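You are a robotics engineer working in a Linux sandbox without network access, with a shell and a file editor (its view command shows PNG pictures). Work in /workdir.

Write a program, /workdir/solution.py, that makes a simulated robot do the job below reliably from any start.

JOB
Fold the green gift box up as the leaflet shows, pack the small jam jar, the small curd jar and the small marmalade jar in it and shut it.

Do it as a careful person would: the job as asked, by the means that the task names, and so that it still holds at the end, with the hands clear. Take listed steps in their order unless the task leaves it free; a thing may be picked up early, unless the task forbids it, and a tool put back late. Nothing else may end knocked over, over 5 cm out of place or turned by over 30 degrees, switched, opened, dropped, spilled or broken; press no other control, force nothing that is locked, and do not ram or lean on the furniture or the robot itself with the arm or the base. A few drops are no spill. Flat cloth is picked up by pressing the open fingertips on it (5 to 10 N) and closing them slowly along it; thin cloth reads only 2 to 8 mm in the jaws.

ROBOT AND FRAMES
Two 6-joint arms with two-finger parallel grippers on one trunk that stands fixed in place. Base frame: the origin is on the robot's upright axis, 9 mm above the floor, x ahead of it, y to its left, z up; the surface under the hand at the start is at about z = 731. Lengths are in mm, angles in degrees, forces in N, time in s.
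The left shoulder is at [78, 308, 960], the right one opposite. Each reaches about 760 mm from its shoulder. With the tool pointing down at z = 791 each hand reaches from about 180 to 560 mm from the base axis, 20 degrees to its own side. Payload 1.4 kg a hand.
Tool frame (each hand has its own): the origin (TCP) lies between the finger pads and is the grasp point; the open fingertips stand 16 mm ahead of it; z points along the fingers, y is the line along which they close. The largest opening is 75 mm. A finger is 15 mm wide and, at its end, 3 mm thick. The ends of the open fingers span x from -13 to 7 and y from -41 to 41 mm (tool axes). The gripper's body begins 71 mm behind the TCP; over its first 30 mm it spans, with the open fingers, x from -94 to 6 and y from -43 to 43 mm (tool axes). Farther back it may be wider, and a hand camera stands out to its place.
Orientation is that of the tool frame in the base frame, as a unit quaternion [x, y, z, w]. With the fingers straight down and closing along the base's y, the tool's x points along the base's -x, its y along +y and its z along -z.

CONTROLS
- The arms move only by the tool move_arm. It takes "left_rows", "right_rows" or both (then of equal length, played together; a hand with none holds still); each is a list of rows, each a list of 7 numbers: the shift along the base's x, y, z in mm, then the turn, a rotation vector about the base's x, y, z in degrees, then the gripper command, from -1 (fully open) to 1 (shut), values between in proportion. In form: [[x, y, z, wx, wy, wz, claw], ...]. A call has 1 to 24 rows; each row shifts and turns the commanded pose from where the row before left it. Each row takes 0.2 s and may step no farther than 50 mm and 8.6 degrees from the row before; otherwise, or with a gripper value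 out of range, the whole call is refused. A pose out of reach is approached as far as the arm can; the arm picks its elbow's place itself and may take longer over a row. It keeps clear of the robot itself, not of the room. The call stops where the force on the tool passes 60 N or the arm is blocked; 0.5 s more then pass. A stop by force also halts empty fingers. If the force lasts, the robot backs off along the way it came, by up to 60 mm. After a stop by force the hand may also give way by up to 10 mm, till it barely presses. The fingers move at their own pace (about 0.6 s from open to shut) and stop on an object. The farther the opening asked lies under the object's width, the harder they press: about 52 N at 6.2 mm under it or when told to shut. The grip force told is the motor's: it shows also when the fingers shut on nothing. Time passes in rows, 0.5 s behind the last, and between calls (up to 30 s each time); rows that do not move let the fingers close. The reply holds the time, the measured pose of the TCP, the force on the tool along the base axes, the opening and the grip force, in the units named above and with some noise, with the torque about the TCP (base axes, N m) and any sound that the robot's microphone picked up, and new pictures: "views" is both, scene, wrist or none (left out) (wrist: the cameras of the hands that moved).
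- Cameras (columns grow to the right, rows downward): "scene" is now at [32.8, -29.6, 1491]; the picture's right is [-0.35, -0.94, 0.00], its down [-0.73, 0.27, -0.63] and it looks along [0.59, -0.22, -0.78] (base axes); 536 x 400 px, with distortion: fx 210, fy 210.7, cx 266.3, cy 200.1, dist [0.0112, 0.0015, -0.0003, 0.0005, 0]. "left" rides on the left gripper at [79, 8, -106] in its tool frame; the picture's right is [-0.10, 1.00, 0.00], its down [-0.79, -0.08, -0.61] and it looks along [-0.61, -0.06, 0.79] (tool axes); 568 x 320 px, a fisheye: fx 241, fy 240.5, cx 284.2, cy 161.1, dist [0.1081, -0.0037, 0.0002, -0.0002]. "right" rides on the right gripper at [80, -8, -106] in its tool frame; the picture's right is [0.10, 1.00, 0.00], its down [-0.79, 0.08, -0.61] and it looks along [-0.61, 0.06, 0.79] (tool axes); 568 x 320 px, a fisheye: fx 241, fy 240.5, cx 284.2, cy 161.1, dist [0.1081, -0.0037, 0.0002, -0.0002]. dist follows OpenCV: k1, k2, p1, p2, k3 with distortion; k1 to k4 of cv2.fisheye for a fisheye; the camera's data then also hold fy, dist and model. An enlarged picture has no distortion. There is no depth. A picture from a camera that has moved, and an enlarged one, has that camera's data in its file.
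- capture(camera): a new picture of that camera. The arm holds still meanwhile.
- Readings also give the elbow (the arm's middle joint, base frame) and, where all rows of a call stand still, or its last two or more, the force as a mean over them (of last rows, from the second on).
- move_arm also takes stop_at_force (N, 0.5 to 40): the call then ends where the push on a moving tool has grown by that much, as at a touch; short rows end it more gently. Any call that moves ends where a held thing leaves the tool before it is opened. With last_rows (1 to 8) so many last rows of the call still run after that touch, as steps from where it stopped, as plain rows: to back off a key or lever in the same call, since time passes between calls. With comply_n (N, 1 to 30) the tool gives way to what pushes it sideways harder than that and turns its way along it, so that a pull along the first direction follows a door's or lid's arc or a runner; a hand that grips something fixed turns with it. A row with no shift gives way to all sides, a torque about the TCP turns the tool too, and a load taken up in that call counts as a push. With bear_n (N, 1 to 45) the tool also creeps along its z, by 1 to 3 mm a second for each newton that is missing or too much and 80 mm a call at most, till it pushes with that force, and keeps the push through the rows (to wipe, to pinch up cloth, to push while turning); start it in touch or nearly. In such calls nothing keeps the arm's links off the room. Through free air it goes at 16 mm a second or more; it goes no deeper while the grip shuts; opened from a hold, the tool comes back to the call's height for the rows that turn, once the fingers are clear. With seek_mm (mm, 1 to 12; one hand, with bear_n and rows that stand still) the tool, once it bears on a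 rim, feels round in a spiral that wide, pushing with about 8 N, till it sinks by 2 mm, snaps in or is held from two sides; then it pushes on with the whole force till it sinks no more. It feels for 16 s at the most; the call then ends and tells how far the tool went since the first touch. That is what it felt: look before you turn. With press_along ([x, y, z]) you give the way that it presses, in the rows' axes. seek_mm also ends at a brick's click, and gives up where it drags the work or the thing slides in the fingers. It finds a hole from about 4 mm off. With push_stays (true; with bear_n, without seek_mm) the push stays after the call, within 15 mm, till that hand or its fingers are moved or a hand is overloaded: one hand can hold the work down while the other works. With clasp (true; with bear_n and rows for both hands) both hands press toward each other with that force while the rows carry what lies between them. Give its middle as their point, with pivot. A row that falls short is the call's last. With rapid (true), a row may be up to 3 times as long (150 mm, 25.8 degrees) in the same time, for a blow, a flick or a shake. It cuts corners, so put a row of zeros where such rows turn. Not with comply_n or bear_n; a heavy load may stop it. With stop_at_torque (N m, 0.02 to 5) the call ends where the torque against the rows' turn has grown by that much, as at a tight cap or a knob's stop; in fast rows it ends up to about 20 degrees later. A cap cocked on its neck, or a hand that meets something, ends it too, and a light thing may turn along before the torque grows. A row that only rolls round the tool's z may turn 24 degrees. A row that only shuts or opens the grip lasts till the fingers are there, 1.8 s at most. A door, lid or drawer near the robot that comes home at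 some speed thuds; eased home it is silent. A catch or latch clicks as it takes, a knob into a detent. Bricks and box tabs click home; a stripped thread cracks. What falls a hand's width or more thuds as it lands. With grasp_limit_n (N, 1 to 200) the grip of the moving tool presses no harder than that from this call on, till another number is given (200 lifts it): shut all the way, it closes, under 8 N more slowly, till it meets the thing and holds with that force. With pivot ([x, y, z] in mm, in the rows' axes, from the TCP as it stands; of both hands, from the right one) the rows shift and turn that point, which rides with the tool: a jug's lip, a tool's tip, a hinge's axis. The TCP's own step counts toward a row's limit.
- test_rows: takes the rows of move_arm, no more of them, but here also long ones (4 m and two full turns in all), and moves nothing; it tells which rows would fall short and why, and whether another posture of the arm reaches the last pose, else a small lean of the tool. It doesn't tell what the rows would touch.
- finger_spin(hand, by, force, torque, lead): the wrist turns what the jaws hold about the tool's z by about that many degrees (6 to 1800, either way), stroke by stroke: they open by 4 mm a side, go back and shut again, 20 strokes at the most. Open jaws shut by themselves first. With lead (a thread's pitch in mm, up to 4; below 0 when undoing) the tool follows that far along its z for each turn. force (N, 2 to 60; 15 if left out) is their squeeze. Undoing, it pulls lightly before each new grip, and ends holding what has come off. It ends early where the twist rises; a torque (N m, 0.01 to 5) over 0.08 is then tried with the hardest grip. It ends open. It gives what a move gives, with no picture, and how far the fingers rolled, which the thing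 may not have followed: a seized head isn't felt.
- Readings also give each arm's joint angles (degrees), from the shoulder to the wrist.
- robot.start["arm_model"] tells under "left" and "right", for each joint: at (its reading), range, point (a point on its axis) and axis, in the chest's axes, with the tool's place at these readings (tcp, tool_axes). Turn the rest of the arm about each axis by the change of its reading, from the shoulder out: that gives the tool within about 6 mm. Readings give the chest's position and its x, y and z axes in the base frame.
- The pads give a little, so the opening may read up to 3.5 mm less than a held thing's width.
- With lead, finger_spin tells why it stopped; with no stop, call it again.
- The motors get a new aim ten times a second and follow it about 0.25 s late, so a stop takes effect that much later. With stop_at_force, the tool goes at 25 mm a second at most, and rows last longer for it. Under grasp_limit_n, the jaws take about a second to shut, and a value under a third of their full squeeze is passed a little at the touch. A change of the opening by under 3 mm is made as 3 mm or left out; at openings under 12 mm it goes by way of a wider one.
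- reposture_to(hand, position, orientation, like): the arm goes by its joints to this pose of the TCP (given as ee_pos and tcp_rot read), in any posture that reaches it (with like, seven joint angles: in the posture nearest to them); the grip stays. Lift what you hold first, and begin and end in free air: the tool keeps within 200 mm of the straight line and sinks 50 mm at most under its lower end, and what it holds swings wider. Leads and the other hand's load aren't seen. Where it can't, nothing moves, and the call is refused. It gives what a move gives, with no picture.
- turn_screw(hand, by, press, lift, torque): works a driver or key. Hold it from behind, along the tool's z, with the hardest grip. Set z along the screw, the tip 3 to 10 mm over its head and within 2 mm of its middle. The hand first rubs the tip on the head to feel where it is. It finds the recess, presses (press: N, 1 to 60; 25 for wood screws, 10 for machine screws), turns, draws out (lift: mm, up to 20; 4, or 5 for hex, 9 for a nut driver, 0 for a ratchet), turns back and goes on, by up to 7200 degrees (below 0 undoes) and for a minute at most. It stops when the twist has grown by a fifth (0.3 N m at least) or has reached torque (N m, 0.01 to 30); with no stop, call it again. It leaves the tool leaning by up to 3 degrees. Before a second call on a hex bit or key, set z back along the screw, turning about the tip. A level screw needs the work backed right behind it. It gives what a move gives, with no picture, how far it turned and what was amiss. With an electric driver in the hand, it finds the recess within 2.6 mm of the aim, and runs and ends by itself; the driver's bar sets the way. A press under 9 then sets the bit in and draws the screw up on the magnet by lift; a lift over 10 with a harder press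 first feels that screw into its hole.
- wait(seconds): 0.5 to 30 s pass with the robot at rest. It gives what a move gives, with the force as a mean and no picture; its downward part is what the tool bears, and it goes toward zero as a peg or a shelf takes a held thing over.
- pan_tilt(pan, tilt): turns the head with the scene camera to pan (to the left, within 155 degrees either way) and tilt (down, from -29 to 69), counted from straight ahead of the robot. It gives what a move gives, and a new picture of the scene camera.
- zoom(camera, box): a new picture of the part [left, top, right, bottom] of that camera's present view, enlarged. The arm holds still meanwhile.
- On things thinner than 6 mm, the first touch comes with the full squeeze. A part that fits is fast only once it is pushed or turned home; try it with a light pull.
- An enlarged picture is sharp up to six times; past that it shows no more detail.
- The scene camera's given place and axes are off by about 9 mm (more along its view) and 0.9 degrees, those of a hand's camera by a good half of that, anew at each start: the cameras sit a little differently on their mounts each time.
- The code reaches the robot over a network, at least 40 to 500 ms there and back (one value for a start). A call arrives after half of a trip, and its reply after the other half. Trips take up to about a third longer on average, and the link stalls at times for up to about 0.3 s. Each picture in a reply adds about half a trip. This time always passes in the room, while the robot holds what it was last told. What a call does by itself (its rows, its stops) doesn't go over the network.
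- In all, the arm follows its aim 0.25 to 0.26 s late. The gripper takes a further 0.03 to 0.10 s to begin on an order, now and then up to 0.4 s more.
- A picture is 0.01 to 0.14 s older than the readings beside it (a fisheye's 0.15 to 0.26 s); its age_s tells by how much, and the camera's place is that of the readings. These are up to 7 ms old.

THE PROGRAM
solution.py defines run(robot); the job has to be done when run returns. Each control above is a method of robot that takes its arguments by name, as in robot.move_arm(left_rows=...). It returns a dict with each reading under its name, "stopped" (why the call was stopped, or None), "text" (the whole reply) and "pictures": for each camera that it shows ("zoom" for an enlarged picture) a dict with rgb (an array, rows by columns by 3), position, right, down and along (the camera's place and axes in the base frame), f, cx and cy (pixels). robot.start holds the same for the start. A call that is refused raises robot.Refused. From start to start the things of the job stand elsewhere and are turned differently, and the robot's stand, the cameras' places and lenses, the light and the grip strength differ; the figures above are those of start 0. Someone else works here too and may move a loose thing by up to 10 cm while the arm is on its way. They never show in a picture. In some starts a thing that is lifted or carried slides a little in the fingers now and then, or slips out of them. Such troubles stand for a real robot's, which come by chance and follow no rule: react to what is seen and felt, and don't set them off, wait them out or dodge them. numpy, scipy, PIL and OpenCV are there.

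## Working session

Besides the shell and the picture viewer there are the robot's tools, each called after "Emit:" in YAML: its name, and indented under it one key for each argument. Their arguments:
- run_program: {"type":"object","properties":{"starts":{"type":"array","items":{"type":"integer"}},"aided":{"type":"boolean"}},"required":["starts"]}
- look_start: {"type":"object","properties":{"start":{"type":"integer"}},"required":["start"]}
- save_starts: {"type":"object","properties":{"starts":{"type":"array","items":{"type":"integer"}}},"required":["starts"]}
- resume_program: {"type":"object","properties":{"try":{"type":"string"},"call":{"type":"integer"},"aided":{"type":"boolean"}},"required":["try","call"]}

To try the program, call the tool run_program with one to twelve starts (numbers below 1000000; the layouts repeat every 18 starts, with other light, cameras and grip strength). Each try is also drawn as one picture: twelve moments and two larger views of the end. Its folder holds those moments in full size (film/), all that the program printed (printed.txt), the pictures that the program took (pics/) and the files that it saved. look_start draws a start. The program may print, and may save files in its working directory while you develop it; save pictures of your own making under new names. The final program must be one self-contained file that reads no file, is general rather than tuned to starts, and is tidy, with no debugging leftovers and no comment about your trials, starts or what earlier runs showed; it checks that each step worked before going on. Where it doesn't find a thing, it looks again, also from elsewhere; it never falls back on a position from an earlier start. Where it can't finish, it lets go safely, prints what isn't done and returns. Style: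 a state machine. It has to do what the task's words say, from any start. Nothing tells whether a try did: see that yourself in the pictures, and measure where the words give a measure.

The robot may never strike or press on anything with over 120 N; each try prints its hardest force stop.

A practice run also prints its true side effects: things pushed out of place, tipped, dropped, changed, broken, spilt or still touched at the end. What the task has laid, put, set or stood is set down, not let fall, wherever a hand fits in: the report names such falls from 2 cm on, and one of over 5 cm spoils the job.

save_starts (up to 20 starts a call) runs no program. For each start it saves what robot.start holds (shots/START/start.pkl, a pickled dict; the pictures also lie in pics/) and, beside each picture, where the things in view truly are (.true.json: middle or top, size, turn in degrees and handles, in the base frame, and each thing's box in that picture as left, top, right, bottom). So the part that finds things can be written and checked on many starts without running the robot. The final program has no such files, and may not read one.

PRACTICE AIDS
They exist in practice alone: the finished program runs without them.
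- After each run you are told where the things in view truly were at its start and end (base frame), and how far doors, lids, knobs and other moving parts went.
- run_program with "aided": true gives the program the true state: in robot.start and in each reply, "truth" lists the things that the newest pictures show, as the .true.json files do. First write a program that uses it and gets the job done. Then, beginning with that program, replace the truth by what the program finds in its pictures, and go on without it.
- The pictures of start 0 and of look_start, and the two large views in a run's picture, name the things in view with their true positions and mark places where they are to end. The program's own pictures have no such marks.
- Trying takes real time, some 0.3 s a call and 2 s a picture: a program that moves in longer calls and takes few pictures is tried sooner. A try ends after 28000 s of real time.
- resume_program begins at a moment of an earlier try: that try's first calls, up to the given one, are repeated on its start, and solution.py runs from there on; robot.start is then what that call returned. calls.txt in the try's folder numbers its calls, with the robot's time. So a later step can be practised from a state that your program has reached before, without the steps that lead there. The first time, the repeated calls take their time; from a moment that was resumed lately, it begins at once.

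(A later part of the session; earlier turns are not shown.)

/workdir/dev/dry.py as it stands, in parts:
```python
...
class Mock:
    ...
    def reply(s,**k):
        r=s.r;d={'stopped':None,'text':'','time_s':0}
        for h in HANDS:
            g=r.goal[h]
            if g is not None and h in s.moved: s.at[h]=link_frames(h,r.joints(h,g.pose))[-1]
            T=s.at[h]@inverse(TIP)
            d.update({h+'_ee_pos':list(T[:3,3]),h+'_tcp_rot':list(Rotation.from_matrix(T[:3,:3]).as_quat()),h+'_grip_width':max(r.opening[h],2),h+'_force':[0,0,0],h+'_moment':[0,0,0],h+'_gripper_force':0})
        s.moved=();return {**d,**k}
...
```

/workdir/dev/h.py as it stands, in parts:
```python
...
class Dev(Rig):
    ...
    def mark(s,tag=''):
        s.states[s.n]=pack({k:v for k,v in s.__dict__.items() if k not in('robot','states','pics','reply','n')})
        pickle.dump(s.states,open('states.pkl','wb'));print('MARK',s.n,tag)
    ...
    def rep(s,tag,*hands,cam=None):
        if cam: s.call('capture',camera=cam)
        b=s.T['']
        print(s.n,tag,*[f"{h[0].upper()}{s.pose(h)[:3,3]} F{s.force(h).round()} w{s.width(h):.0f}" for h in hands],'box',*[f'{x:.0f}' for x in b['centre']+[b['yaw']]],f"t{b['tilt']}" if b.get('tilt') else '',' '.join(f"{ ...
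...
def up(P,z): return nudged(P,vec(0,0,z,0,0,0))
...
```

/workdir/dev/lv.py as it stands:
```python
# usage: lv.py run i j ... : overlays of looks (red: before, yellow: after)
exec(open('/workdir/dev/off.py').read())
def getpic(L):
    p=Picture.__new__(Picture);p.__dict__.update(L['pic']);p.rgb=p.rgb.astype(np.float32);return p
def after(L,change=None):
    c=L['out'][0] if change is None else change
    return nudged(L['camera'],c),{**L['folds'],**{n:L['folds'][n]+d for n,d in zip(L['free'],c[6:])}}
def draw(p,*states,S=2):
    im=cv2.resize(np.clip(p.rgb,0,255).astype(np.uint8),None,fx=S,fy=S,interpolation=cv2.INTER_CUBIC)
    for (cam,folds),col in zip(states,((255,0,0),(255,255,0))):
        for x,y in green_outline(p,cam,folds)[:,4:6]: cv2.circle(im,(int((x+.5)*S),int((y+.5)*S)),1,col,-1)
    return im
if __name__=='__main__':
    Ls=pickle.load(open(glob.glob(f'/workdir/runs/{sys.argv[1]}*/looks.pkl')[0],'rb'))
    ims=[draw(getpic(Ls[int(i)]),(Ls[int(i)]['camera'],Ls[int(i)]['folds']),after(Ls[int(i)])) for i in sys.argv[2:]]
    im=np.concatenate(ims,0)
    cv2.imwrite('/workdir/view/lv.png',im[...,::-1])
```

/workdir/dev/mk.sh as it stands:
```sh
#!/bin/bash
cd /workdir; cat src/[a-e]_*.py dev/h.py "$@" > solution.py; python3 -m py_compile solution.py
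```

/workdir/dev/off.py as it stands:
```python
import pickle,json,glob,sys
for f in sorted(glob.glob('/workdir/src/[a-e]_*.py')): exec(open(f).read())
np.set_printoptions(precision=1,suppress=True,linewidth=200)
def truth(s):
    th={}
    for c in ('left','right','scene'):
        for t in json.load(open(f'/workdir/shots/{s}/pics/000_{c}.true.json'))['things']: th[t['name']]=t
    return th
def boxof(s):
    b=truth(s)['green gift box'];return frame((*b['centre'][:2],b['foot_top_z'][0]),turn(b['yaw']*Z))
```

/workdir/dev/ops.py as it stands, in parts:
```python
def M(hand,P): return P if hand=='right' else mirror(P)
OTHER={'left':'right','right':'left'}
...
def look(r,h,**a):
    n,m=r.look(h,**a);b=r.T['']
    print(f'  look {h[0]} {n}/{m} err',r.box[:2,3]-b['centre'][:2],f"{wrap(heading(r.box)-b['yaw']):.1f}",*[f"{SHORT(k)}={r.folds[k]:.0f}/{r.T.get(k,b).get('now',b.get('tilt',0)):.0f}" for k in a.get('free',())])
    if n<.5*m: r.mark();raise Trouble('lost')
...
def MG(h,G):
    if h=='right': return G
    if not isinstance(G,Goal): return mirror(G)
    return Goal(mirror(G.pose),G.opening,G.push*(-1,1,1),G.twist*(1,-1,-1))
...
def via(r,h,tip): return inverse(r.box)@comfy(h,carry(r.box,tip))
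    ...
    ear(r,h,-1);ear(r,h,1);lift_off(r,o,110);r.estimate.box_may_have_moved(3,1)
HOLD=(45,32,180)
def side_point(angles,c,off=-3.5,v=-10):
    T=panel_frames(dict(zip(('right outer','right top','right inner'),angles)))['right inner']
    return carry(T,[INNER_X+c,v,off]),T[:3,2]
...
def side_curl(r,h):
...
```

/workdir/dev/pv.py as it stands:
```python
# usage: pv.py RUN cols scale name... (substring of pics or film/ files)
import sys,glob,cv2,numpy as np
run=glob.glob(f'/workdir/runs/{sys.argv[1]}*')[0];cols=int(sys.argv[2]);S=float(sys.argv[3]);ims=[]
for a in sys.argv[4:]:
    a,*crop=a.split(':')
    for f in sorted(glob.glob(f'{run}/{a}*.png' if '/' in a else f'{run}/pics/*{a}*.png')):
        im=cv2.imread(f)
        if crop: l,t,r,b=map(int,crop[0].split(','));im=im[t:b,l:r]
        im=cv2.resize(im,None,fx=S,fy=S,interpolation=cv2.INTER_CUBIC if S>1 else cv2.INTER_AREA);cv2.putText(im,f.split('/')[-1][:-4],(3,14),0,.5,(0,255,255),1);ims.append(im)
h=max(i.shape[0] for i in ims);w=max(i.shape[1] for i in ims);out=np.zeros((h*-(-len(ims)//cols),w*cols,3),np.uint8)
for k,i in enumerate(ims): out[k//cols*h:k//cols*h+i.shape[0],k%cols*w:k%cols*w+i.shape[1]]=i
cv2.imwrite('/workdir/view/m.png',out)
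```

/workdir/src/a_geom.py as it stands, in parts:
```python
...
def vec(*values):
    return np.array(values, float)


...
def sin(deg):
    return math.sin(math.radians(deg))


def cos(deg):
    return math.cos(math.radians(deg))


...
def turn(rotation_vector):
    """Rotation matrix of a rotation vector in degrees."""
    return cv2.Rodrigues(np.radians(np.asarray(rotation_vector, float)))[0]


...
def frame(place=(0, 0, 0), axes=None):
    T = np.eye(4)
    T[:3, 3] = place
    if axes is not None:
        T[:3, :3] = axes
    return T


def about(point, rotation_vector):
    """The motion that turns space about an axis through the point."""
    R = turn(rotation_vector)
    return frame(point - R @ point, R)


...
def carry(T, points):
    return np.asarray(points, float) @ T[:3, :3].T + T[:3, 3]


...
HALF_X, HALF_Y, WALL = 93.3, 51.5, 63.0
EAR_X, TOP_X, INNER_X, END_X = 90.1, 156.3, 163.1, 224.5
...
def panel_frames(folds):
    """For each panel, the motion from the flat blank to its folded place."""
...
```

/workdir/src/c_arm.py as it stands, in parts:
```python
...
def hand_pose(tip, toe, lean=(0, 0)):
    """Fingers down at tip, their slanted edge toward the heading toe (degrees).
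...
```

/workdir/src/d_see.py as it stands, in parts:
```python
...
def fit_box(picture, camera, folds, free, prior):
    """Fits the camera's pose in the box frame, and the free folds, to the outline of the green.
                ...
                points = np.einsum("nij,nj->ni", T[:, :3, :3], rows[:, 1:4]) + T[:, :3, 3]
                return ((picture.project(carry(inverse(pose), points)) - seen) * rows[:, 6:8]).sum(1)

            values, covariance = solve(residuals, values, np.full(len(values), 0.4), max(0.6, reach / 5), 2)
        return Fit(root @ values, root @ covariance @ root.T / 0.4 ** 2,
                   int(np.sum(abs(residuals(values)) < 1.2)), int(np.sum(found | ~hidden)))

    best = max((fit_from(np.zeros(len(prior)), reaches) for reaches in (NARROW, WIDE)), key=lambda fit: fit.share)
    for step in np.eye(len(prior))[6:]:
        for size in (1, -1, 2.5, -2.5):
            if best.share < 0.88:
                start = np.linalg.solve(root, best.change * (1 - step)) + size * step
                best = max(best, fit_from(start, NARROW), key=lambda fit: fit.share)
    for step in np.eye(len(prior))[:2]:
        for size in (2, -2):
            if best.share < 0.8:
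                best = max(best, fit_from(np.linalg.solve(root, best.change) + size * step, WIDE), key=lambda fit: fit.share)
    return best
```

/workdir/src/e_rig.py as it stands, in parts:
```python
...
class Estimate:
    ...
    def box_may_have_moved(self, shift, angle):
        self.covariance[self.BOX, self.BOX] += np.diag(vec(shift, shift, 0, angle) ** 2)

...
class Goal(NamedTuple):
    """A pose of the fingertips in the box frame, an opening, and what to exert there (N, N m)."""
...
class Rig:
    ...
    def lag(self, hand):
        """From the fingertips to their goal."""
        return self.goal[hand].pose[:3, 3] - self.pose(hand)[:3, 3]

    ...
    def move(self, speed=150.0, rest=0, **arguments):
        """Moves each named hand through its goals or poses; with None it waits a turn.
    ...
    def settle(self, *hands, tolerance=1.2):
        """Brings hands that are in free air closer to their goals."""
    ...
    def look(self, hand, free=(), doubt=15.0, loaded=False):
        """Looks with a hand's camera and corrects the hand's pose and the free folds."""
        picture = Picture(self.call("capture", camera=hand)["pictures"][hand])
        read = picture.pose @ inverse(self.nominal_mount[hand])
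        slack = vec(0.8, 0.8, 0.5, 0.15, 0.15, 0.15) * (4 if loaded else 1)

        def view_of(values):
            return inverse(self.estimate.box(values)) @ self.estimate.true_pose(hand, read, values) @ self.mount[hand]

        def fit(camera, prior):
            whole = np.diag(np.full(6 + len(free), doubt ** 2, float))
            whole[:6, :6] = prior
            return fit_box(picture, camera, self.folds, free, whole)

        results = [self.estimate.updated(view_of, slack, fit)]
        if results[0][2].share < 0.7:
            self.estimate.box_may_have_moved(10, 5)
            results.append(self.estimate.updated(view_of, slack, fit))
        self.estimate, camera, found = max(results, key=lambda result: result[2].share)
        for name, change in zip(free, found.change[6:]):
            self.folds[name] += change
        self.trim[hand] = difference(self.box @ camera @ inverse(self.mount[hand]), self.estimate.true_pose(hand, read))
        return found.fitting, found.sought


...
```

Emit:
resume_program:
  try: "067_start10"
  call: 185
  aided: true

```text
start 10: the program crashed; ended at 436 s after 85 calls; force stops 0; side effects: preserves box front is still touched; picture: runs/068_start10/film.png
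truly, at the start (base frame, mm): green gift box middle [378.0, 13.0, 750.0], turned -66.0 degrees; small jam jar middle [547.0, 221.0, 768.0], turned -179.0 degrees; green gift box inside top [381.0, 14.0, 751.0], turned -66.0 degrees; small curd jar middle [448.0, 307.0, 768.0], turned 30.0 degrees; small marmalade jar middle [609.0, -188.0, 768.0], turned 60.0 degrees; green gift box right front ear middle [350.0, -124.0, 750.0], turned to -0.0 degrees (shut 90.0, open 0.0); green gift box front wall middle [302.0, -22.0, 750.0], turned to 0.0 degrees (shut 90.0, open 0.0); green gift box right outer wall middle [429.0, -101.0, 750.0], turned to -0.0 degrees (shut 90.0, open 0.0); green gift box right wall top middle [444.0, -133.0, 750.0], turned to -0.0 degrees (shut 90.0, open 0.0); green gift box right inner wall middle [458.0, -164.0, 750.0], turned to -0.0 degrees (shut 90.0, open 0.0); green gift box right back ear middle [498.0, -56.0, 750.0], turned to 0.0 degrees (shut 90.0, open 0.0); green gift box left front ear middle [257.0, 81.0, 750.0], turned to -0.0 degrees (shut 90.0, open 0.0); green gift box back wall middle [454.0, 47.0, 750.0], turned to -0.0 degrees (shut 90.0, open 0.0); green gift box left outer wall middle [326.0, 126.0, 750.0], turned to -0.0 degrees (shut 90.0, open 0.0); green gift box left wall top middle [312.0, 158.0, 750.0], turned to -0.0 degrees (shut 90.0, open 0.0); green gift box left back ear middle [406.0, 149.0, 750.0], turned to 0.0 degrees (shut 90.0, open 0.0)
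truly, at the end (base frame, mm): green gift box middle [415.0, 6.0, 750.0], turned -89.0 degrees; small jam jar middle [500.0, 449.0, 768.0], turned -150.0 degrees; green gift box inside top [419.0, 6.0, 751.0], turned -89.0 degrees; small curd jar middle [418.0, 444.0, 768.0], turned 31.0 degrees; small marmalade jar middle [460.0, -416.0, 768.0], turned -8.0 degrees; green gift box right front ear middle [388.0, -85.0, 779.0], turned to 87.6 degrees (shut 90.0, open 0.0); green gift box front wall middle [365.0, 5.0, 781.0], turned to 91.6 degrees (shut 90.0, open 0.0); green gift box left inner wall middle [414.0, 129.0, 831.0], turned to 30.4 degrees (shut 90.0, open 0.0); green gift box left wall top middle [414.0, 141.0, 800.0], turned to 35.7 degrees (shut 90.0, open 0.0); green gift box left outer wall middle [414.0, 120.0, 773.0], turned to 48.2 degrees (shut 90.0, open 0.0); green gift box right back ear middle [453.0, -85.0, 784.0], turned to 87.1 degrees (shut 90.0, open 0.0); green gift box right outer wall middle [416.0, -119.0, 750.0], turned to 0.6 degrees (shut 90.0, open 0.0); green gift box left front ear middle [386.0, 95.0, 779.0], turned to 90.2 degrees (shut 90.0, open 0.0); green gift box left back ear middle [452.0, 100.0, 784.0], turned to 79.8 degrees (shut 90.0, open 0.0); green gift box back wall middle [474.0, 6.0, 780.0], turned to 75.9 degrees (shut 90.0, open 0.0); green gift box right wall top middle [417.0, -154.0, 750.0], turned to 0.2 degrees (shut 90.0, open 0.0)
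truly, parts that move: green gift box right front ear turns from 90 (shut) to 0 (open) degrees: -0 at the start, -34.8 to 172 on the way, 87.6 at the end; green gift box front wall turns from 90 (shut) to 0 (open) degrees: 0 at the start, 0 to 92.3 on the way, 91.6 at the end; green gift box right outer wall turns from 90 (shut) to 0 (open) degrees: -0 at the start, -0.1 to 1.4 on the way, 0.6 at the end; green gift box right wall top turns from 90 (shut) to 0 (open) degrees: -0 at the start, -0 to 0.2 on the way, 0.2 at the end; green gift box right inner wall turns from 90 (shut) to 0 (open) degrees: -0 at the start, -0 to 0.1 on the way, 0.1 at the end; green gift box right back ear turns from 90 (shut) to 0 (open) degrees: 0 at the start, -73 to 165.7 on the way, 87.1 at the end; green gift box left front ear turns from 90 (shut) to 0 (open) degrees: -0 at the start, -33.1 to 170.4 on the way, 90.2 at the end; green gift box back wall turns from 90 (shut) to 0 (open) degrees: -0 at the start, -0 to 160.1 on the way, 75.9 at the end
2 front=68/68 lid=-33/-35
MARK 245 
  look r 205/239 err [ 0.9 -0.1] 0.3 front=69/68
251 pinched R[ 34.8 -65.5  47.2] F[-2. -0. -6.] w3 box 407 21 753 -88 t2 rfe=88 front=89 rbe=87 ro=1 back=77 lfe=90
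254 under L[-217.2   -5.1   11.4] F[ 4.  0. -2.] w0 R[ 47.6 -60.9  70.5] F[-2.  1. -2.] w3 box 417 4 764 -89 t13 rfe=88 front=71 lo=2 rbe=87 back=76 lfe=90 lbe=80
256 down L[-217.1   -5.1   11. ] F[ 4.  0. -2.] w0 R[ 50.3 -57.8  41.4] F[ -2.   0. -17.] w3 box 415 6 750 -89  li=3 rfe=88 front=92 lt=3 rbe=87 lo=4 back=76 lfe=90 lbe=80
MARK 256 
258 s(15, 5, 5) L[-210.    -5.6   37.6] F[ 3. -1. -1.] w0 box 415 6 750 -89  li=8 rfe=88 front=92 lt=8 rbe=87 lo=10 back=76 lfe=90 lbe=80
    lag [ 6.6 -4.4 -3. ] [-5.3  6.4 -1.9]
260 s(40, 10, 10) L[-175.1   -6.    85.7] F[ 4. -0. -1.] w0 box 415 6 750 -89  li=10 rfe=88 front=92 lt=11 rbe=87 lo=35 back=76 lfe=90 lbe=80
    lag [ 3.9 -4.  -4.6] [-5.3  6.4 -1.9]
262 s(70, 15, 15) L[-113.3   -9.4  114.3] F[ 2.  0. -2.] w0 box 415 6 750 -89  li=7 rfe=88 front=92 lt=8 rbe=87 lo=71 lfe=90 lbe=83 back=76
    lag [ 0.2 -0.6 -4.6] [-5.3  6.4 -1.9]
264 s(88, 30, 27) L[-66.7  -9.9 101. ] F[ 5.  1. -4.] w0 box 415 6 750 -89  li=13 lt=21 rfe=88 front=92 lo=90 lfe=90 lbe=90 rbe=87 back=76
    lag [ 5.9 -0.1 -2.3] [-5.3  6.3 -1.9]
266 s(88, 52, 45) L[-49.9  -9.2  76.3] F[ 3.  1. -7.] w0 box 415 6 750 -89  li=37 lt=46 rfe=88 front=92 lo=90 lfe=90 lbe=92 rbe=87 back=76
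    lag [ 1.9 -0.8 -6.2] [-5.3  6.3 -1.8]
268 s(88, 72, 62) L[-56.1  -8.   49.3] F[-0.  1. -6.] w0 box 415 6 750 -89  li=62 lt=70 lo=88 lfe=90 rfe=88 front=91 lbe=89 rbe=87 back=76
    lag [ 1.6 -2.  -6.9] [-5.3  6.9 -1.8]
  look l 91/222 err [ 5.3 -0.3] -0.3 lo=48/48 lt=38/36 li=30/30
MARK 270 
Traceback (most recent call last):
  File "solution.py", line 1033, in run
    side_stroke(r,'left');side_curl(r,'left')
    ~~~~~~~~~~~^^^^^^^^^^
  File "solution.py", line 999, in side_stroke
    r.move(**{h:[G(*a) for a in back]});r.folds.update(zip(names,(46,37,30)));look(r,h,free=names,doubt=6);r.mark()
                                                                              ~~~~^^^^^^^^^^^^^^^^^^^^^^^^
  File "solution.py", line 848, in look
    if n<.5*m: r.mark();raise Trouble('lost')
                        ^^^^^^^^^^^^^^^^^^^^^
<run_path>.Trouble: lost
```

```bash
cd /workdir && cut -c1-200 runs/068_start10/printed.txt | grep -v MARK | head -19; python3 dev/lv.py 068 -1
```

```text
  look l 295/408 err [ 1.7 -1.1] -0.2
  look r 188/246 err [-0.   0.6] -0.1 front=87/86 rfe=-33/-33
197 in R[ 60.  -43.5  33.8] F[-2. -3. -2.] w0 box 412 8 750 -90  rfe=172 front=78 lfe=-30 back=78 lbe=-33 rbe=-32 lid=-35
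  look r 261/287 err [1.9 0.5] -0.4 front=78/78 rfe=92/93
  look r 234/257 err [2.2 0.6] -0.3 back=78/78 rbe=-31/-32
206 in R[57.  47.2 39.2] F[-2.  1. -2.] w0 box 412 8 750 -90  rbe=166 back=78 front=78 lfe=-30 rfe=93 lid=-35 lbe=-33
  look r 309/327 err [2.4 0.5] -0.3 back=78/78 rbe=87/87
  look r 257/318 err [0.6 1.4] -0.3
  look l 216/240 err [ 1.1 -1. ] -0.3 front=78/78 lfe=-30/-30
225 in L[-62.5 -49.6  29.9] F[ 3. -1. -3.] w0 box 413 8 750 -91  lfe=170 rfe=88 front=68 rbe=87 back=78 lbe=-33
  look l 284/333 err [ 2.7 -0.2] 0.8 front=68/68 lfe=89/90
  look l 224/239 err [ 3.1 -0.3] 0.5 back=78/78 lbe=-33/-33
233 in L[-60.1  55.7  42.1] F[ 3.  2. -3.] w0 box 413 8 750 -91  lbe=151 rfe=88 front=68 back=58 rbe=87 lfe=90 lid=-35
  look l 264/298 err [ 3.1 -0.1] 0.6 back=58/59 lbe=80/80
240 ear pinched L[-97.3  48.7  56.1] F[ 0. -0. -3.] w2 box 415 14 750 -89  lbe=89 lfe=90 rfe=88 back=60 front=68 lid=-35 rbe=87
242 ear held L[-95.2  23.2  46.6] F[ 1.  4. -9.] w2 box 424 13 752 -89 t2 lbe=89 lfe=90 rfe=88 back=93 front=68 rbe=87
  look l 317/367 err [ 1.4 -1.3] 0.4 back=81/82 front=68/68 lid=-33/-35
  look r 205/239 err [ 0.9 -0.1] 0.3 front=69/68
251 pinched R[ 34.8 -65.5  47.2] F[-2. -0. -6.] w3 box 407 21 753 -88 t2 rfe=88 front=89 rbe=87 ro=1 back=77 lfe=90
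```

View /workdir/view/lv.png

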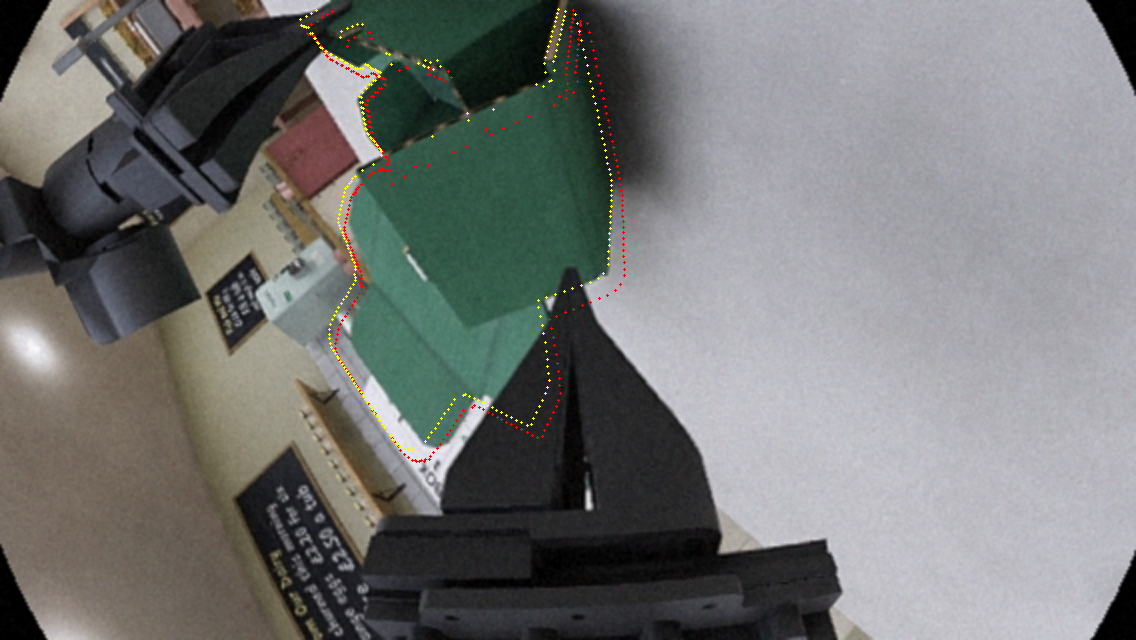

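```bash
cd /workdir && python3 - <<'E'
s=open('src/e_rig.py').read()
s=s.replace('''        def fit(camera, prior):
            whole = np.diag(np.full(6 + len(free), doubt ** 2, float))
            whole[:6, :6] = prior
            return fit_box(picture, camera, self.folds, free, whole)
''','''        def fit(camera, prior):
            whole = np.diag(np.r_[np.zeros(6), list(doubts.values())] ** 2)
            whole[:6, :6] = prior
            return fit_box(picture, camera, self.folds, list(doubts), whole)
''').replace("* (4 if loaded else 1)\n","* (4 if loaded else 1)\n        doubts = {name: 2.0 for name, angle in self.folds.items() if angle} | dict.fromkeys(free, doubt)\n").replace("for name, change in zip(free, found","for name, change in zip(doubts, found")
open('src/e_rig.py','w').write(s)
s=open('src/d_see.py').read()
s=s.replace("    for step in np.eye(len(prior))[6:]:\n","    for step in np.eye(len(prior))[6:][np.diag(root)[6:] > 3]:\n")
open('src/d_see.py','w').write(s)
E
cat > dev/e45.py <<'E'
def run(robot):
    r=Dev(robot,('068_start10',270));look(r,'left',free=['back'],doubt=5)
    side_curl(r,'left')
E
dev/mk.sh dev/ops.py dev/e45.py; python3 --version
```

```text
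Python 3.13.15
```

Emit:
resume_program:
  try: "068_start10"
  call: 270
  aided: true

```text
start 10: the program ran to its end; ended at 463 s after 23 calls; force stops 0; side effects: preserves box front is still touched; picture: runs/069_start10/film.png
truly, at the start (base frame, mm): green gift box middle [378.0, 13.0, 750.0], turned -66.0 degrees; small jam jar middle [547.0, 221.0, 768.0], turned -179.0 degrees; green gift box inside top [381.0, 14.0, 751.0], turned -66.0 degrees; small curd jar middle [448.0, 307.0, 768.0], turned 30.0 degrees; small marmalade jar middle [609.0, -188.0, 768.0], turned 60.0 degrees; green gift box right front ear middle [350.0, -124.0, 750.0], turned to -0.0 degrees (shut 90.0, open 0.0); green gift box front wall middle [302.0, -22.0, 750.0], turned to 0.0 degrees (shut 90.0, open 0.0); green gift box right outer wall middle [429.0, -101.0, 750.0], turned to -0.0 degrees (shut 90.0, open 0.0); green gift box right wall top middle [444.0, -133.0, 750.0], turned to -0.0 degrees (shut 90.0, open 0.0); green gift box right inner wall middle [458.0, -164.0, 750.0], turned to -0.0 degrees (shut 90.0, open 0.0); green gift box right back ear middle [498.0, -56.0, 750.0], turned to 0.0 degrees (shut 90.0, open 0.0); green gift box left front ear middle [257.0, 81.0, 750.0], turned to -0.0 degrees (shut 90.0, open 0.0); green gift box back wall middle [454.0, 47.0, 750.0], turned to -0.0 degrees (shut 90.0, open 0.0); green gift box left outer wall middle [326.0, 126.0, 750.0], turned to -0.0 degrees (shut 90.0, open 0.0); green gift box left wall top middle [312.0, 158.0, 750.0], turned to -0.0 degrees (shut 90.0, open 0.0); green gift box left back ear middle [406.0, 149.0, 750.0], turned to 0.0 degrees (shut 90.0, open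 0.0)
truly, at the end (base frame, mm): green gift box middle [417.0, 5.0, 750.0], turned -90.0 degrees; small jam jar middle [500.0, 449.0, 768.0], turned -150.0 degrees; green gift box inside top [421.0, 5.0, 751.0], turned -90.0 degrees; small curd jar middle [418.0, 444.0, 768.0], turned 31.0 degrees; small marmalade jar middle [460.0, -416.0, 768.0], turned -8.0 degrees; green gift box left inner wall middle [416.0, 110.0, 820.0], turned to 66.8 degrees (shut 90.0, open 0.0); green gift box right front ear middle [389.0, -86.0, 779.0], turned to 87.6 degrees (shut 90.0, open 0.0); green gift box front wall middle [366.0, 5.0, 781.0], turned to 91.5 degrees (shut 90.0, open 0.0); green gift box left wall top middle [416.0, 138.0, 803.0], turned to 36.0 degrees (shut 90.0, open 0.0); green gift box left front ear middle [388.0, 95.0, 780.0], turned to 90.0 degrees (shut 90.0, open 0.0); green gift box left outer wall middle [416.0, 118.0, 775.0], turned to 51.8 degrees (shut 90.0, open 0.0); green gift box left back ear middle [453.0, 99.0, 785.0], turned to 79.8 degrees (shut 90.0, open 0.0); green gift box right back ear middle [454.0, -85.0, 784.0], turned to 87.1 degrees (shut 90.0, open 0.0); green gift box right outer wall middle [418.0, -120.0, 750.0], turned to 0.6 degrees (shut 90.0, open 0.0); green gift box back wall middle [476.0, 6.0, 781.0], turned to 76.4 degrees (shut 90.0, open 0.0); green gift box left lid wing middle [520.0, 111.0, 845.0], turned to 0.1 degrees (shut 90.0, open 0.0)
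truly, parts that move: green gift box right front ear turns from 90 (shut) to 0 (open) degrees: -0 at the start, -32.6 to 172 on the way, 87.6 at the end; green gift box front wall turns from 90 (shut) to 0 (open) degrees: 0 at the start, 0 to 92 on the way, 91.5 at the end; green gift box right outer wall turns from 90 (shut) to 0 (open) degrees: -0 at the start, -0 to 1.4 on the way, 0.6 at the end; green gift box right wall top turns from 90 (shut) to 0 (open) degrees: -0 at the start, -0 to 0.2 on the way, 0.2 at the end; green gift box right inner wall turns from 90 (shut) to 0 (open) degrees: -0 at the start, -0 to 0.1 on the way, 0.1 at the end; green gift box right back ear turns from 90 (shut) to 0 (open) degrees: 0 at the start, -32 to 165.7 on the way, 87.1 at the end; green gift box left front ear turns from 90 (shut) to 0 (open) degrees: -0 at the start, -32.8 to 170.4 on the way, 90 at the end; green gift box back wall turns from 90 (shut) to 0 (open) degrees: -0 at the start, -0 to 92.7 on the way, 76.4 at the end
  look l 190/211 err [4.7 0.2] -0.4 back=76/76
  look l 180/207 err [ 1.8 -1.1] -0.7 lo=48/48 lt=37/36 li=29/30 back=76/76
275 c(128, 38, 58, 60) L[-112.    -4.8   69.9] F[ 3.  0. -2.] w60 box 415 6 750 -89  lt=38 li=31 rfe=88 lo=64 front=92 lfe=90 rbe=87 back=76
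    lag [-0.1 -1.2 -6.5] [ 1.9 -1.4 -1.8] 0.0
277 c(96, 45, 50, 60) L[-76.5  -6.1  72.2] F[ 3.  0. -1.] w60 box 415 6 750 -89  lt=36 li=31 lo=90 rfe=88 lfe=90 front=92 rbe=87 back=76
    lag [-0.3  0.1 -4.2] [ 1.8 -1.5 -1.8] 0.8
279 c(95, 42, 25, 55) L[-69.2  -5.5  61.2] F[ 3.  1. -4.] w56 box 415 6 750 -89  lt=46 li=42 lo=90 lfe=90 rfe=88 front=92 rbe=87 back=76
    lag [-0.8 -0.5 -7.5] [ 1.8 -1.5 -1.8] 0.1
281 c(95, 38, 5, 45) L[-71.8  -4.3  47.5] F[ 2.  1. -6.] w45 box 415 6 750 -90  lt=62 li=58 lo=90 lfe=90 rfe=88 front=91 rbe=87 back=76
    lag [-0.8 -1.7 -7.5] [ 1.8 -1.2 -1.7] 0.3
283 c(95, 26, 0, 32) L[-77.4  -2.3  38.7] F[ 2.  1. -8.] w32 box 416 6 750 -90  li=78 lt=64 lo=90 lfe=90 rfe=88 front=91 rbe=87 back=76
    lag [ -1.6  -3.7 -12.7] [ 1.7 -1.2 -1.7] 1.0
  ! 284 stopped in row 3 (left hand): the held thing left the tool; the commanded pose is now the measured one stopped in row 3 (left hand): the held thing left the tool; the commanded pose is now the measured one
286 c(95, 22, 0, 18) L[-84.1  -0.9  36.4] F[  3.   2. -10.] w17 box 417 5 750 -90  lt=56 li=110 lo=90 lfe=90 rfe=88 front=91 rbe=87 back=76
    lag [ -1.9  -5.1 -14.4] [ 2.8 -2.4 -3.7] 5.5
288 c(95, 22, 0, 10) L[-87.5  -0.3  35.8] F[ 3.  2. -9.] w8 box 417 4 750 -90  lt=58 li=122 lo=90 lfe=90 rfe=88 front=91 rbe=87 back=76
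    lag [ -2.5  -5.7 -13.8] [ 2.2 -2.5 -3.6] 40.0
290 open L[-86.3  -1.2  26.1] F[-0.  0. -2.] w30 box 417 4 750 -90  li=108 lo=89 lfe=90 lt=52 rfe=88 front=91 rbe=87 back=76
292 up L[-87.   -8.1  88.6] F[-1.  0.  2.] w30 box 417 5 750 -90  li=67 rfe=88 front=91 lt=36 lfe=90 lo=52 rbe=87 back=76
MARK 292 
  look l 214/288 err [3.3 1. ] 0.0 lo=89/52 lt=90/36 li=90/67
MARK 293
```

```bash
cd /workdir && grep MARK runs/068_start10/printed.txt | tr '\n' ' '; python3 - <<'E'
s=open('dev/ops.py').read()
a=s.index("HOLD=(45");
s=s[:a]+'''def side_point(angles,c,off=-3.5,v=-6):
    T=panel_frames(dict(zip(('right outer','right top','right inner'),angles)))['right inner']
    return carry(T,[INNER_X+c,v,off]),T[:3,2]
def ear_grip(h,w,a=90):
    p=carry(panel_frames({'back':w,'right back ear':a})['right back ear'],[EAR_X+32,HALF_Y+28,1.5])
    return M(h,hand_pose(p,90,(0,55-w)))
def hold_ear(r,h):
    n=f'{h} back ear'
    def at(): return ear_grip(h,r.folds['back'],r.folds[n])
    r.move(**{h:Goal(frame((0,-20,60))@at(),32)});look(r,h,free=['back',n],doubt=5)
    r.move(**{h:[frame((0,-15,40))@at(),at()]},speed=100);r.settle(h,tolerance=2);r.move(**{h:Goal(at(),0)},rest=2);r.rep('ear pinched',h,cam=h)
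    r.move(**{h:[Goal(ear_grip(h,w),None,-f*Z,.1*X) for w,f in zip(np.linspace(r.folds['back'],92,4),(1,3,6,12))]},speed=80);r.folds['back']=90;r.rep('ear held',h,cam=h)
    r.estimate.box_may_have_moved(5,2)
def erect_front(r,h):
    def G(a,z=0,f=0): return MG(h,Goal(up(about(F,-(a-90)*X)@frame((50,-59,42)),z)@frame(axes=turn((a-90)*X)@hand_pose((0,0,0),170,(25,-18))[:3,:3]),0,f*Y))
    a=r.folds['front']-25
    r.move(**{h:[G(a,80),G(a,50)]});look(r,h,free=['front','back'],doubt=5);a=r.folds['front']-25
    r.move(**{h:[G(a),G(80),G(93,0,1.5)]},speed=100,rest=1);r.rep('front pushed',h,cam=h)
    r.move(**{h:[G(70),G(70,70)]},speed=100);r.folds['front']=86;look(r,h,free=['front'],doubt=5)
def side_stroke(r,h):
    o=OTHER[h];names=[f'{h} {n}' for n in ('outer','top','inner')];H=r.goal[o];s=1 if h=='right' else -1
    P=M(h,hand_pose((END_X+25,-6,9),90,(48,-15)));r.move(**{h:[Goal(up(P,90),0),up(P,15)]});look(r,h)
    r.move(**{o:[H._replace(push=-2*Z),Goal(up(about(vec(-s*HALF_X,0,0),-s*6*Y)@H.pose,8),None,Z,H.twist-s*.1*Y)]})
    r.move(**{h:[P,M(h,hand_pose((END_X-16,-6,9),90,(48,-15)))]},speed=100);r.rep('under',h,o,cam=h)
    H=H._replace(push=vec(s*1.5,0,-12),twist=H.twist+s*.1*Y)
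    r.move(**{o:[H._replace(push=-2*Z),H]},speed=80);r.rep('down',h,o,cam=h);r.folds.update(zip(names,(4,3,3)));r.estimate.box_may_have_moved(4,2);look(r,h);r.mark()
    def G(a,c,f,dip,lean):
        p,n=side_point(a,c);return MG(h,Goal(hand_pose(p,90,lean),0,f*vec(-cos(dip),0,-sin(dip))))
    steps=[((15,5,5),45,.4,-65,(48,-15)),((40,8,8),42,.7,-35,(50,-15)),((60,8,5),30,1,0,(52,-20)),((80,6,4),16,1.5,20,(52,-25)),((90,15,6),16,4.5,35,(48,-25)),((90,40,10),16,6.5,60,(35,-25)),((90,65,12),16,7.5,76,(20,-25)),((90,92,15),16,9,83,(10,-25)),((90,92,35),16,12,83,(8,-25))]
    for a in steps:
        r.move(**{h:G(*a)},speed=100);r.folds.update(zip(names,a[0]));r.rep(f's{a[0]}',h,cam='scene');print('    lag',r.lag(h),r.lag(o))
    back=[((88,70,18),16,3,65,(20,-25)),((75,52,15),16,1,40,(35,-25)),((48,48,15),16,0,0,(50,-20)),((28,40,15),16,0,0,(50,-20))]
    r.move(**{h:[G(*a) for a in back]},speed=100);r.folds.update(zip(names,(48,48,18)));look(r,h,free=names,doubt=6);r.mark()
def side_curl(r,h):
    o=OTHER[h];names=[f'{h} {n}' for n in ('outer','top','inner')]
    def G(u,z,lam,w,push=(0,0),op=None):
        c=vec(u-w/2*cos(lam),-6,z+w/2*sin(lam))
        return MG(h,Goal(about(c,lam*Y)@hand_pose(c,90,(0,-22)),w if op is None else op,vec(push[0],0,push[1])))
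    r.move(**{h:G(170,38,55,60)})
    for a in [(128,38,58,60,(-.5,0)),(96,45,50,55,(-2.3,0)),(95,42,25,48,(-2,-2)),(95,36,5,40,(-1.5,-4)),(95,26,0,30,(-1.5,-4)),(95,22,0,18,(-2,-4)),(95,22,0,10,(-2,-4),8)]:
        r.move(**{h:G(*a)},speed=100,rest=2);r.rep(f'c{a[:4]}',h,cam='scene');print('    lag',r.lag(h),r.lag(o),r.reply[h+'_gripper_force'])
    r.mark();r.move(**{h:[G(105,22,0,30)]},rest=2);r.rep('open',h,cam='scene')
    r.move(**{h:G(105,90,0,30)});r.folds.update(zip(names,(90,90,90)));r.rep('up',h,cam='scene');r.mark();look(r,h,free=names,doubt=6);r.mark()
'''
open('dev/ops.py','w').write(s)
E
cat > dev/e46.py <<'E'
def run(robot):
    r=Dev(robot,('068_start10',237));r.move(left=via(r,'left',(-170,-60,130)))
    hold_ear(r,'right');erect_front(r,'left');r.mark();side_stroke(r,'left');side_curl(r,'left')
E
dev/mk.sh dev/ops.py dev/e46.py;  python3 dev/dry.py | grep -v side_curl
```

```text
MARK 199  MARK 208  MARK 227  MARK 235  MARK 237  MARK 245  MARK 256  MARK 270    ~~ hold_ear 241 [92. 39. 42.] r.f+:rbe 5, r.f-:rbe 5
  ~~ hold_ear 243 [90. 19. 28.] r.f+:rbe 3, r.f-:rbe 3
  ~~ erect_front 245 [-50. -86.  74.] .hands 37
  ~~ erect_front 247 [-50. -57.  42.] l.f+:front 0, l.f-:front 0, .hands 38
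  ~~ erect_front 249 [-50. -72. 107.] l.f+:front 0, l.f-:front 0, .hands 37
MARK 251 
  ~~ side_stroke 253 [93. 19. 37.] r.f+:rfe 2, r.f+:rbe 4, r.f-:rfe 2, r.f-:rbe 4
  ~~ side_stroke 256 [90. 19. 28.] r.f+:rfe 2, r.f+:rbe 4, r.f-:rfe 2, r.f-:rbe 4
MARK 259 
  ~~ side_stroke 263 [-141.   -6.   90.] l.f+:li 0, l.f-:li 2
  ~~ side_stroke 265 [-110.   -6.   86.] l.f+:li 0, l.f-:li 0
  ~~ side_stroke 267 [-90.  -6.  88.] l.f+:li 3, l.f-:li 0
MARK 279 
MARK 294 
MARK 298 
MARK 299 
calls to 299
```

```bash
cd /workdir && sed -i 's/\[EAR_X+32,HALF_Y+28,1.5\]/[EAR_X+29,HALF_Y+28,1.5]/; s/hand_pose(p,90,(0,55-w))/hand_pose(p,90,(0,63-w))/; s/frame((50,-59,42))/frame((62,-60,42))/; s/hand_pose((0,0,0),170,(25,-18))/hand_pose((0,0,0),150,(28,-18))/' dev/ops.py; dev/mk.sh dev/ops.py dev/e46.py;  python3 dev/dry.py | grep -v side_curl | head -8
```

```text
  ~~ hold_ear 238 [ 91.  21. 101.] r.jm 9
  ~~ hold_ear 240 [91. 41. 40.] r.jm 10
  ~~ hold_ear 241 [91. 41. 40.] r.f+:rbe 3, r.f-:rbe 3
  ~~ hold_ear 243 [90. 22. 28.] r.f+:rbe 1, r.f-:rbe 1
  ~~ erect_front 247 [-62. -58.  42.] l.f+:front 0, l.f+:lfe 4, l.f-:front 0
  ~~ erect_front 249 [-62. -73. 107.] l.f+:front 0, l.f+:lfe 4, l.f-:front 0
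MARK 251 
  ~~ side_stroke 253 [93. 22. 37.] r.f+:rbe 3, r.f-:rbe 3
```

Emit:
resume_program:
  try: "068_start10"
  call: 237
  aided: true

```text
start 10: the program crashed; ended at 446 s after 43 calls; force stops 0; side effects: preserves box right back ear is still touched; picture: runs/070_start10/film.png
truly, at the start (base frame, mm): green gift box middle [378.0, 13.0, 750.0], turned -66.0 degrees; small jam jar middle [547.0, 221.0, 768.0], turned -179.0 degrees; green gift box inside top [381.0, 14.0, 751.0], turned -66.0 degrees; small curd jar middle [448.0, 307.0, 768.0], turned 30.0 degrees; small marmalade jar middle [609.0, -188.0, 768.0], turned 60.0 degrees; green gift box right front ear middle [350.0, -124.0, 750.0], turned to -0.0 degrees (shut 90.0, open 0.0); green gift box front wall middle [302.0, -22.0, 750.0], turned to 0.0 degrees (shut 90.0, open 0.0); green gift box right outer wall middle [429.0, -101.0, 750.0], turned to -0.0 degrees (shut 90.0, open 0.0); green gift box right wall top middle [444.0, -133.0, 750.0], turned to -0.0 degrees (shut 90.0, open 0.0); green gift box right inner wall middle [458.0, -164.0, 750.0], turned to -0.0 degrees (shut 90.0, open 0.0); green gift box right back ear middle [498.0, -56.0, 750.0], turned to 0.0 degrees (shut 90.0, open 0.0); green gift box left front ear middle [257.0, 81.0, 750.0], turned to -0.0 degrees (shut 90.0, open 0.0); green gift box back wall middle [454.0, 47.0, 750.0], turned to -0.0 degrees (shut 90.0, open 0.0); green gift box left outer wall middle [326.0, 126.0, 750.0], turned to -0.0 degrees (shut 90.0, open 0.0); green gift box left wall top middle [312.0, 158.0, 750.0], turned to -0.0 degrees (shut 90.0, open 0.0); green gift box left back ear middle [406.0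, 149.0, 750.0], turned to 0.0 degrees (shut 90.0, open 0.0)
truly, at the end (base frame, mm): green gift box middle [407.0, 7.0, 750.0], turned -97.0 degrees; small jam jar middle [500.0, 449.0, 768.0], turned -150.0 degrees; green gift box inside top [411.0, 7.0, 751.0], turned -97.0 degrees; small curd jar middle [418.0, 444.0, 768.0], turned 31.0 degrees; small marmalade jar middle [460.0, -416.0, 768.0], turned -8.0 degrees; green gift box right back ear middle [425.0, -87.0, 779.0], turned to 86.7 degrees (shut 90.0, open 0.0); green gift box right front ear middle [365.0, -79.0, 782.0], turned to 87.6 degrees (shut 90.0, open 0.0); green gift box right outer wall middle [393.0, -117.0, 750.0], turned to 0.8 degrees (shut 90.0, open 0.0); green gift box left inner wall middle [429.0, 198.0, 763.0], turned to -1.0 degrees (shut 90.0, open 0.0); green gift box left wall top middle [426.0, 166.0, 752.0], turned to 20.5 degrees (shut 90.0, open 0.0); green gift box right wall top middle [389.0, -152.0, 750.0], turned to 0.9 degrees (shut 90.0, open 0.0); green gift box left outer wall middle [422.0, 131.0, 750.0], turned to -0.0 degrees (shut 90.0, open 0.0); green gift box left front ear middle [385.0, 103.0, 783.0], turned to 83.5 degrees (shut 90.0, open 0.0); green gift box right lid wing middle [471.0, -106.0, 854.0], turned to 0.1 degrees (shut 90.0, open 0.0); green gift box left back ear middle [446.0, 97.0, 779.0], turned to 79.8 degrees (shut 90.0, open 0.0); green gift box back wall middle [457.0, 1.0, 782.0], turned to 92.1 degrees (shut 90.0, open 0.0)
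truly, parts that move: green gift box right front ear turns from 90 (shut) to 0 (open) degrees: -0 at the start, -32.6 to 172 on the way, 87.6 at the end; green gift box front wall turns from 90 (shut) to 0 (open) degrees: 0 at the start, 0 to 92.4 on the way, 83 at the end; green gift box right outer wall turns from 90 (shut) to 0 (open) degrees: -0 at the start, -0 to 2.6 on the way, 0.8 at the end; green gift box right wall top turns from 90 (shut) to 0 (open) degrees: -0 at the start, -0 to 0.9 on the way, 0.9 at the end; green gift box right inner wall turns from 90 (shut) to 0 (open) degrees: -0 at the start, -0 to 0.7 on the way, 0.7 at the end; green gift box right back ear turns from 90 (shut) to 0 (open) degrees: 0 at the start, -32 to 165.7 on the way, 86.7 at the end; green gift box left front ear turns from 90 (shut) to 0 (open) degrees: -0 at the start, -32.8 to 170.4 on the way, 83.5 at the end; green gift box back wall turns from 90 (shut) to 0 (open) degrees: -0 at the start, -0 to 92.8 on the way, 92.1 at the end
[ 2.7 -1.4] -0.0
MARK 260 
262 s(15, 5, 5) L[-203.9   -9.3   37.5] F[ 1.  0. -0.] w0 box 407 7 751 -97 t1 rbe=87 li=14 rfe=88 lt=17 back=92 lo=7 front=86
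    lag [ 0.5  3.3 -2.8] [1.7 1.5 4. ]
264 s(40, 8, 8) L[-175.4   -6.9   83.2] F[ 2. -0. -1.] w0 box 407 7 751 -96 t1 rbe=87 rfe=88 li=-1 lt=20 back=92 lo=-1 front=86
    lag [ 1.7  0.9 -4.1] [2.1 1.6 4. ]
266 s(60, 8, 5) L[-140.1   -5.8   95.9] F[ 2.  0. -2.] w0 box 407 7 750 -96  rbe=87 rfe=88 lfe=90 back=92 li=-1 lbe=80 lt=20
    lag [-0.8 -0.2 -6.3] [2.3 1.6 4.2]
268 s(80, 6, 4) L[-108.4   -6.3   90.3] F[ 2.  0. -2.] w0 box 407 7 750 -96  rbe=87 rfe=88 lfe=90 lbe=80 back=92 lo=-1 lt=20
    lag [-1.4  0.3 -4. ] [2.4 1.5 4. ]
270 s(90, 15, 6) L[-85.2 -13.1  87. ] F[ 2.  0. -2.] w0 box 407 7 750 -96  rbe=87 rfe=88 lfe=90 lbe=80 back=92 lo=-1
    lag [-5.3  7.1  0.8] [2.4 1.5 4. ]
272 s(90, 40, 10) L[-80.3 -22.5  71.3] F[ 1. -0. -1.] w0 box 407 7 750 -96  rbe=87 rfe=88 lfe=90 lbe=80 lo=-1 back=92 front=86
    lag [ 0.5 16.5 12.5] [2.4 1.5 4. ]
274 s(90, 65, 12) L[-80.2 -25.8  61.9] F[ 2.  1. -4.] w0 box 407 7 750 -96  rbe=87 lfe=90 rfe=88 lbe=80 lo=-1 front=86 back=92
    lag [ 7.6 19.8 13.9] [2.4 1.5 4. ]
276 s(90, 92, 15) L[-82.8 -33.4  42.8] F[ 1.  0. -4.] w0 box 407 7 750 -96  rbe=87 lfe=89 rfe=88 lbe=80 lo=-1 front=86 back=92 lt=20
    lag [13.  27.4 21.6] [2.5 1.5 4. ]
278 s(90, 92, 35) L[-81.5 -38.7  34.1] F[ 1.  0. -5.] w0 box 407 7 750 -97  rbe=87 lfe=84 rfe=88 lbe=80 front=83 back=92 lt=20
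    lag [10.8 32.7 24.6] [2.5 1.6 4.1]
  look l 115/235 err [1.6 1.1] 1.0 lo=48/-0 lt=48/20 li=18/-1
MARK 280 
Traceback (most recent call last):
  File "solution.py", line 1029, in run
    hold_ear(r,'right');erect_front(r,'left');r.mark();side_stroke(r,'left');side_curl(r,'left')
                                                       ~~~~~~~~~~~^^^^^^^^^^
  File "solution.py", line 1016, in side_stroke
    r.move(**{h:[G(*a) for a in back]},speed=100);r.folds.update(zip(names,(48,48,18)));look(r,h,free=names,doubt=6);r.mark()
                                                                                        ~~~~^^^^^^^^^^^^^^^^^^^^^^^^
  File "solution.py", line 849, in look
    if n<.5*m: r.mark();raise Trouble('lost')
                        ^^^^^^^^^^^^^^^^^^^^^
<run_path>.Trouble: lost
```

```bash
cd /workdir && cut -c1-200 runs/070_start10/printed.txt | head -12; ls runs/070_start10/pics | grep png | tr '\n' ' '; python3 dev/pv.py 070 3 2.5 $(ls runs/070_start10/pics | grep scene.png | head -3 | sed 's/.png/:150,130,330,280/')
```

```text
  look r 356/380 err [2.3 0. ] 0.1 back=58/60 rbe=87/87
244 ear pinched R[91.2 42.  37.4] F[ 1. -1. -0.] w2 box 413 7 750 -91  rbe=90 rfe=88 back=60 lid=-35 front=68 lfe=90
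246 ear held R[91.4 17.2 24.8] F[  1.  -0. -10.] w2 box 412 7 751 -93 t1 rbe=88 rfe=88 back=93 front=68 lid=-35 lfe=90
  look l 246/275 err [0.6 0.6] -0.3 front=69/68 back=91/93
250 front pushed L[-62.5 -51.6  49.1] F[ 1.  2. -4.] w0 box 411 7 750 -93  rbe=88 rfe=88 lfe=90 front=92 lbe=80 back=93
  look l 300/351 err [ 1.1 -0. ] -0.3 front=87/87
MARK 252 
  look l 255/304 err [ 2.2 -0.1] -0.1
257 under L[-209.2   -4.7   14.3] F[ 1. -0. -2.] w0 R[89.  23.3 42.8] F[-0.  0. -0.] w2 box 413 11 775 -94 t9 rbe=89 rfe=88 ro=3 back=89 front=86
259 down L[-209.5   -4.7   14.1] F[ 1. -0. -2.] w0 R[91.6 12.2 24.5] F[ -0.   1. -12.] w2 box 407 6 751 -96 t1 rbe=87 li=7 rfe=88 lt=7 back=92 lo=6 front=86
  look l 217/278 err [ 2.7 -1.4] -0.0
MARK 260 
288_right.png 293_right.png 295_right.png 297_left.png 299_left.png 301_left.png 304_left.png 307_left.png 309_left.png 310_left.png 312_scene.png 314_scene.png 316_scene.png 318_scene.png 320_scene.png 322_scene.png 324_scene.png 326_scene.png 328_scene.png 330_left.png 
```

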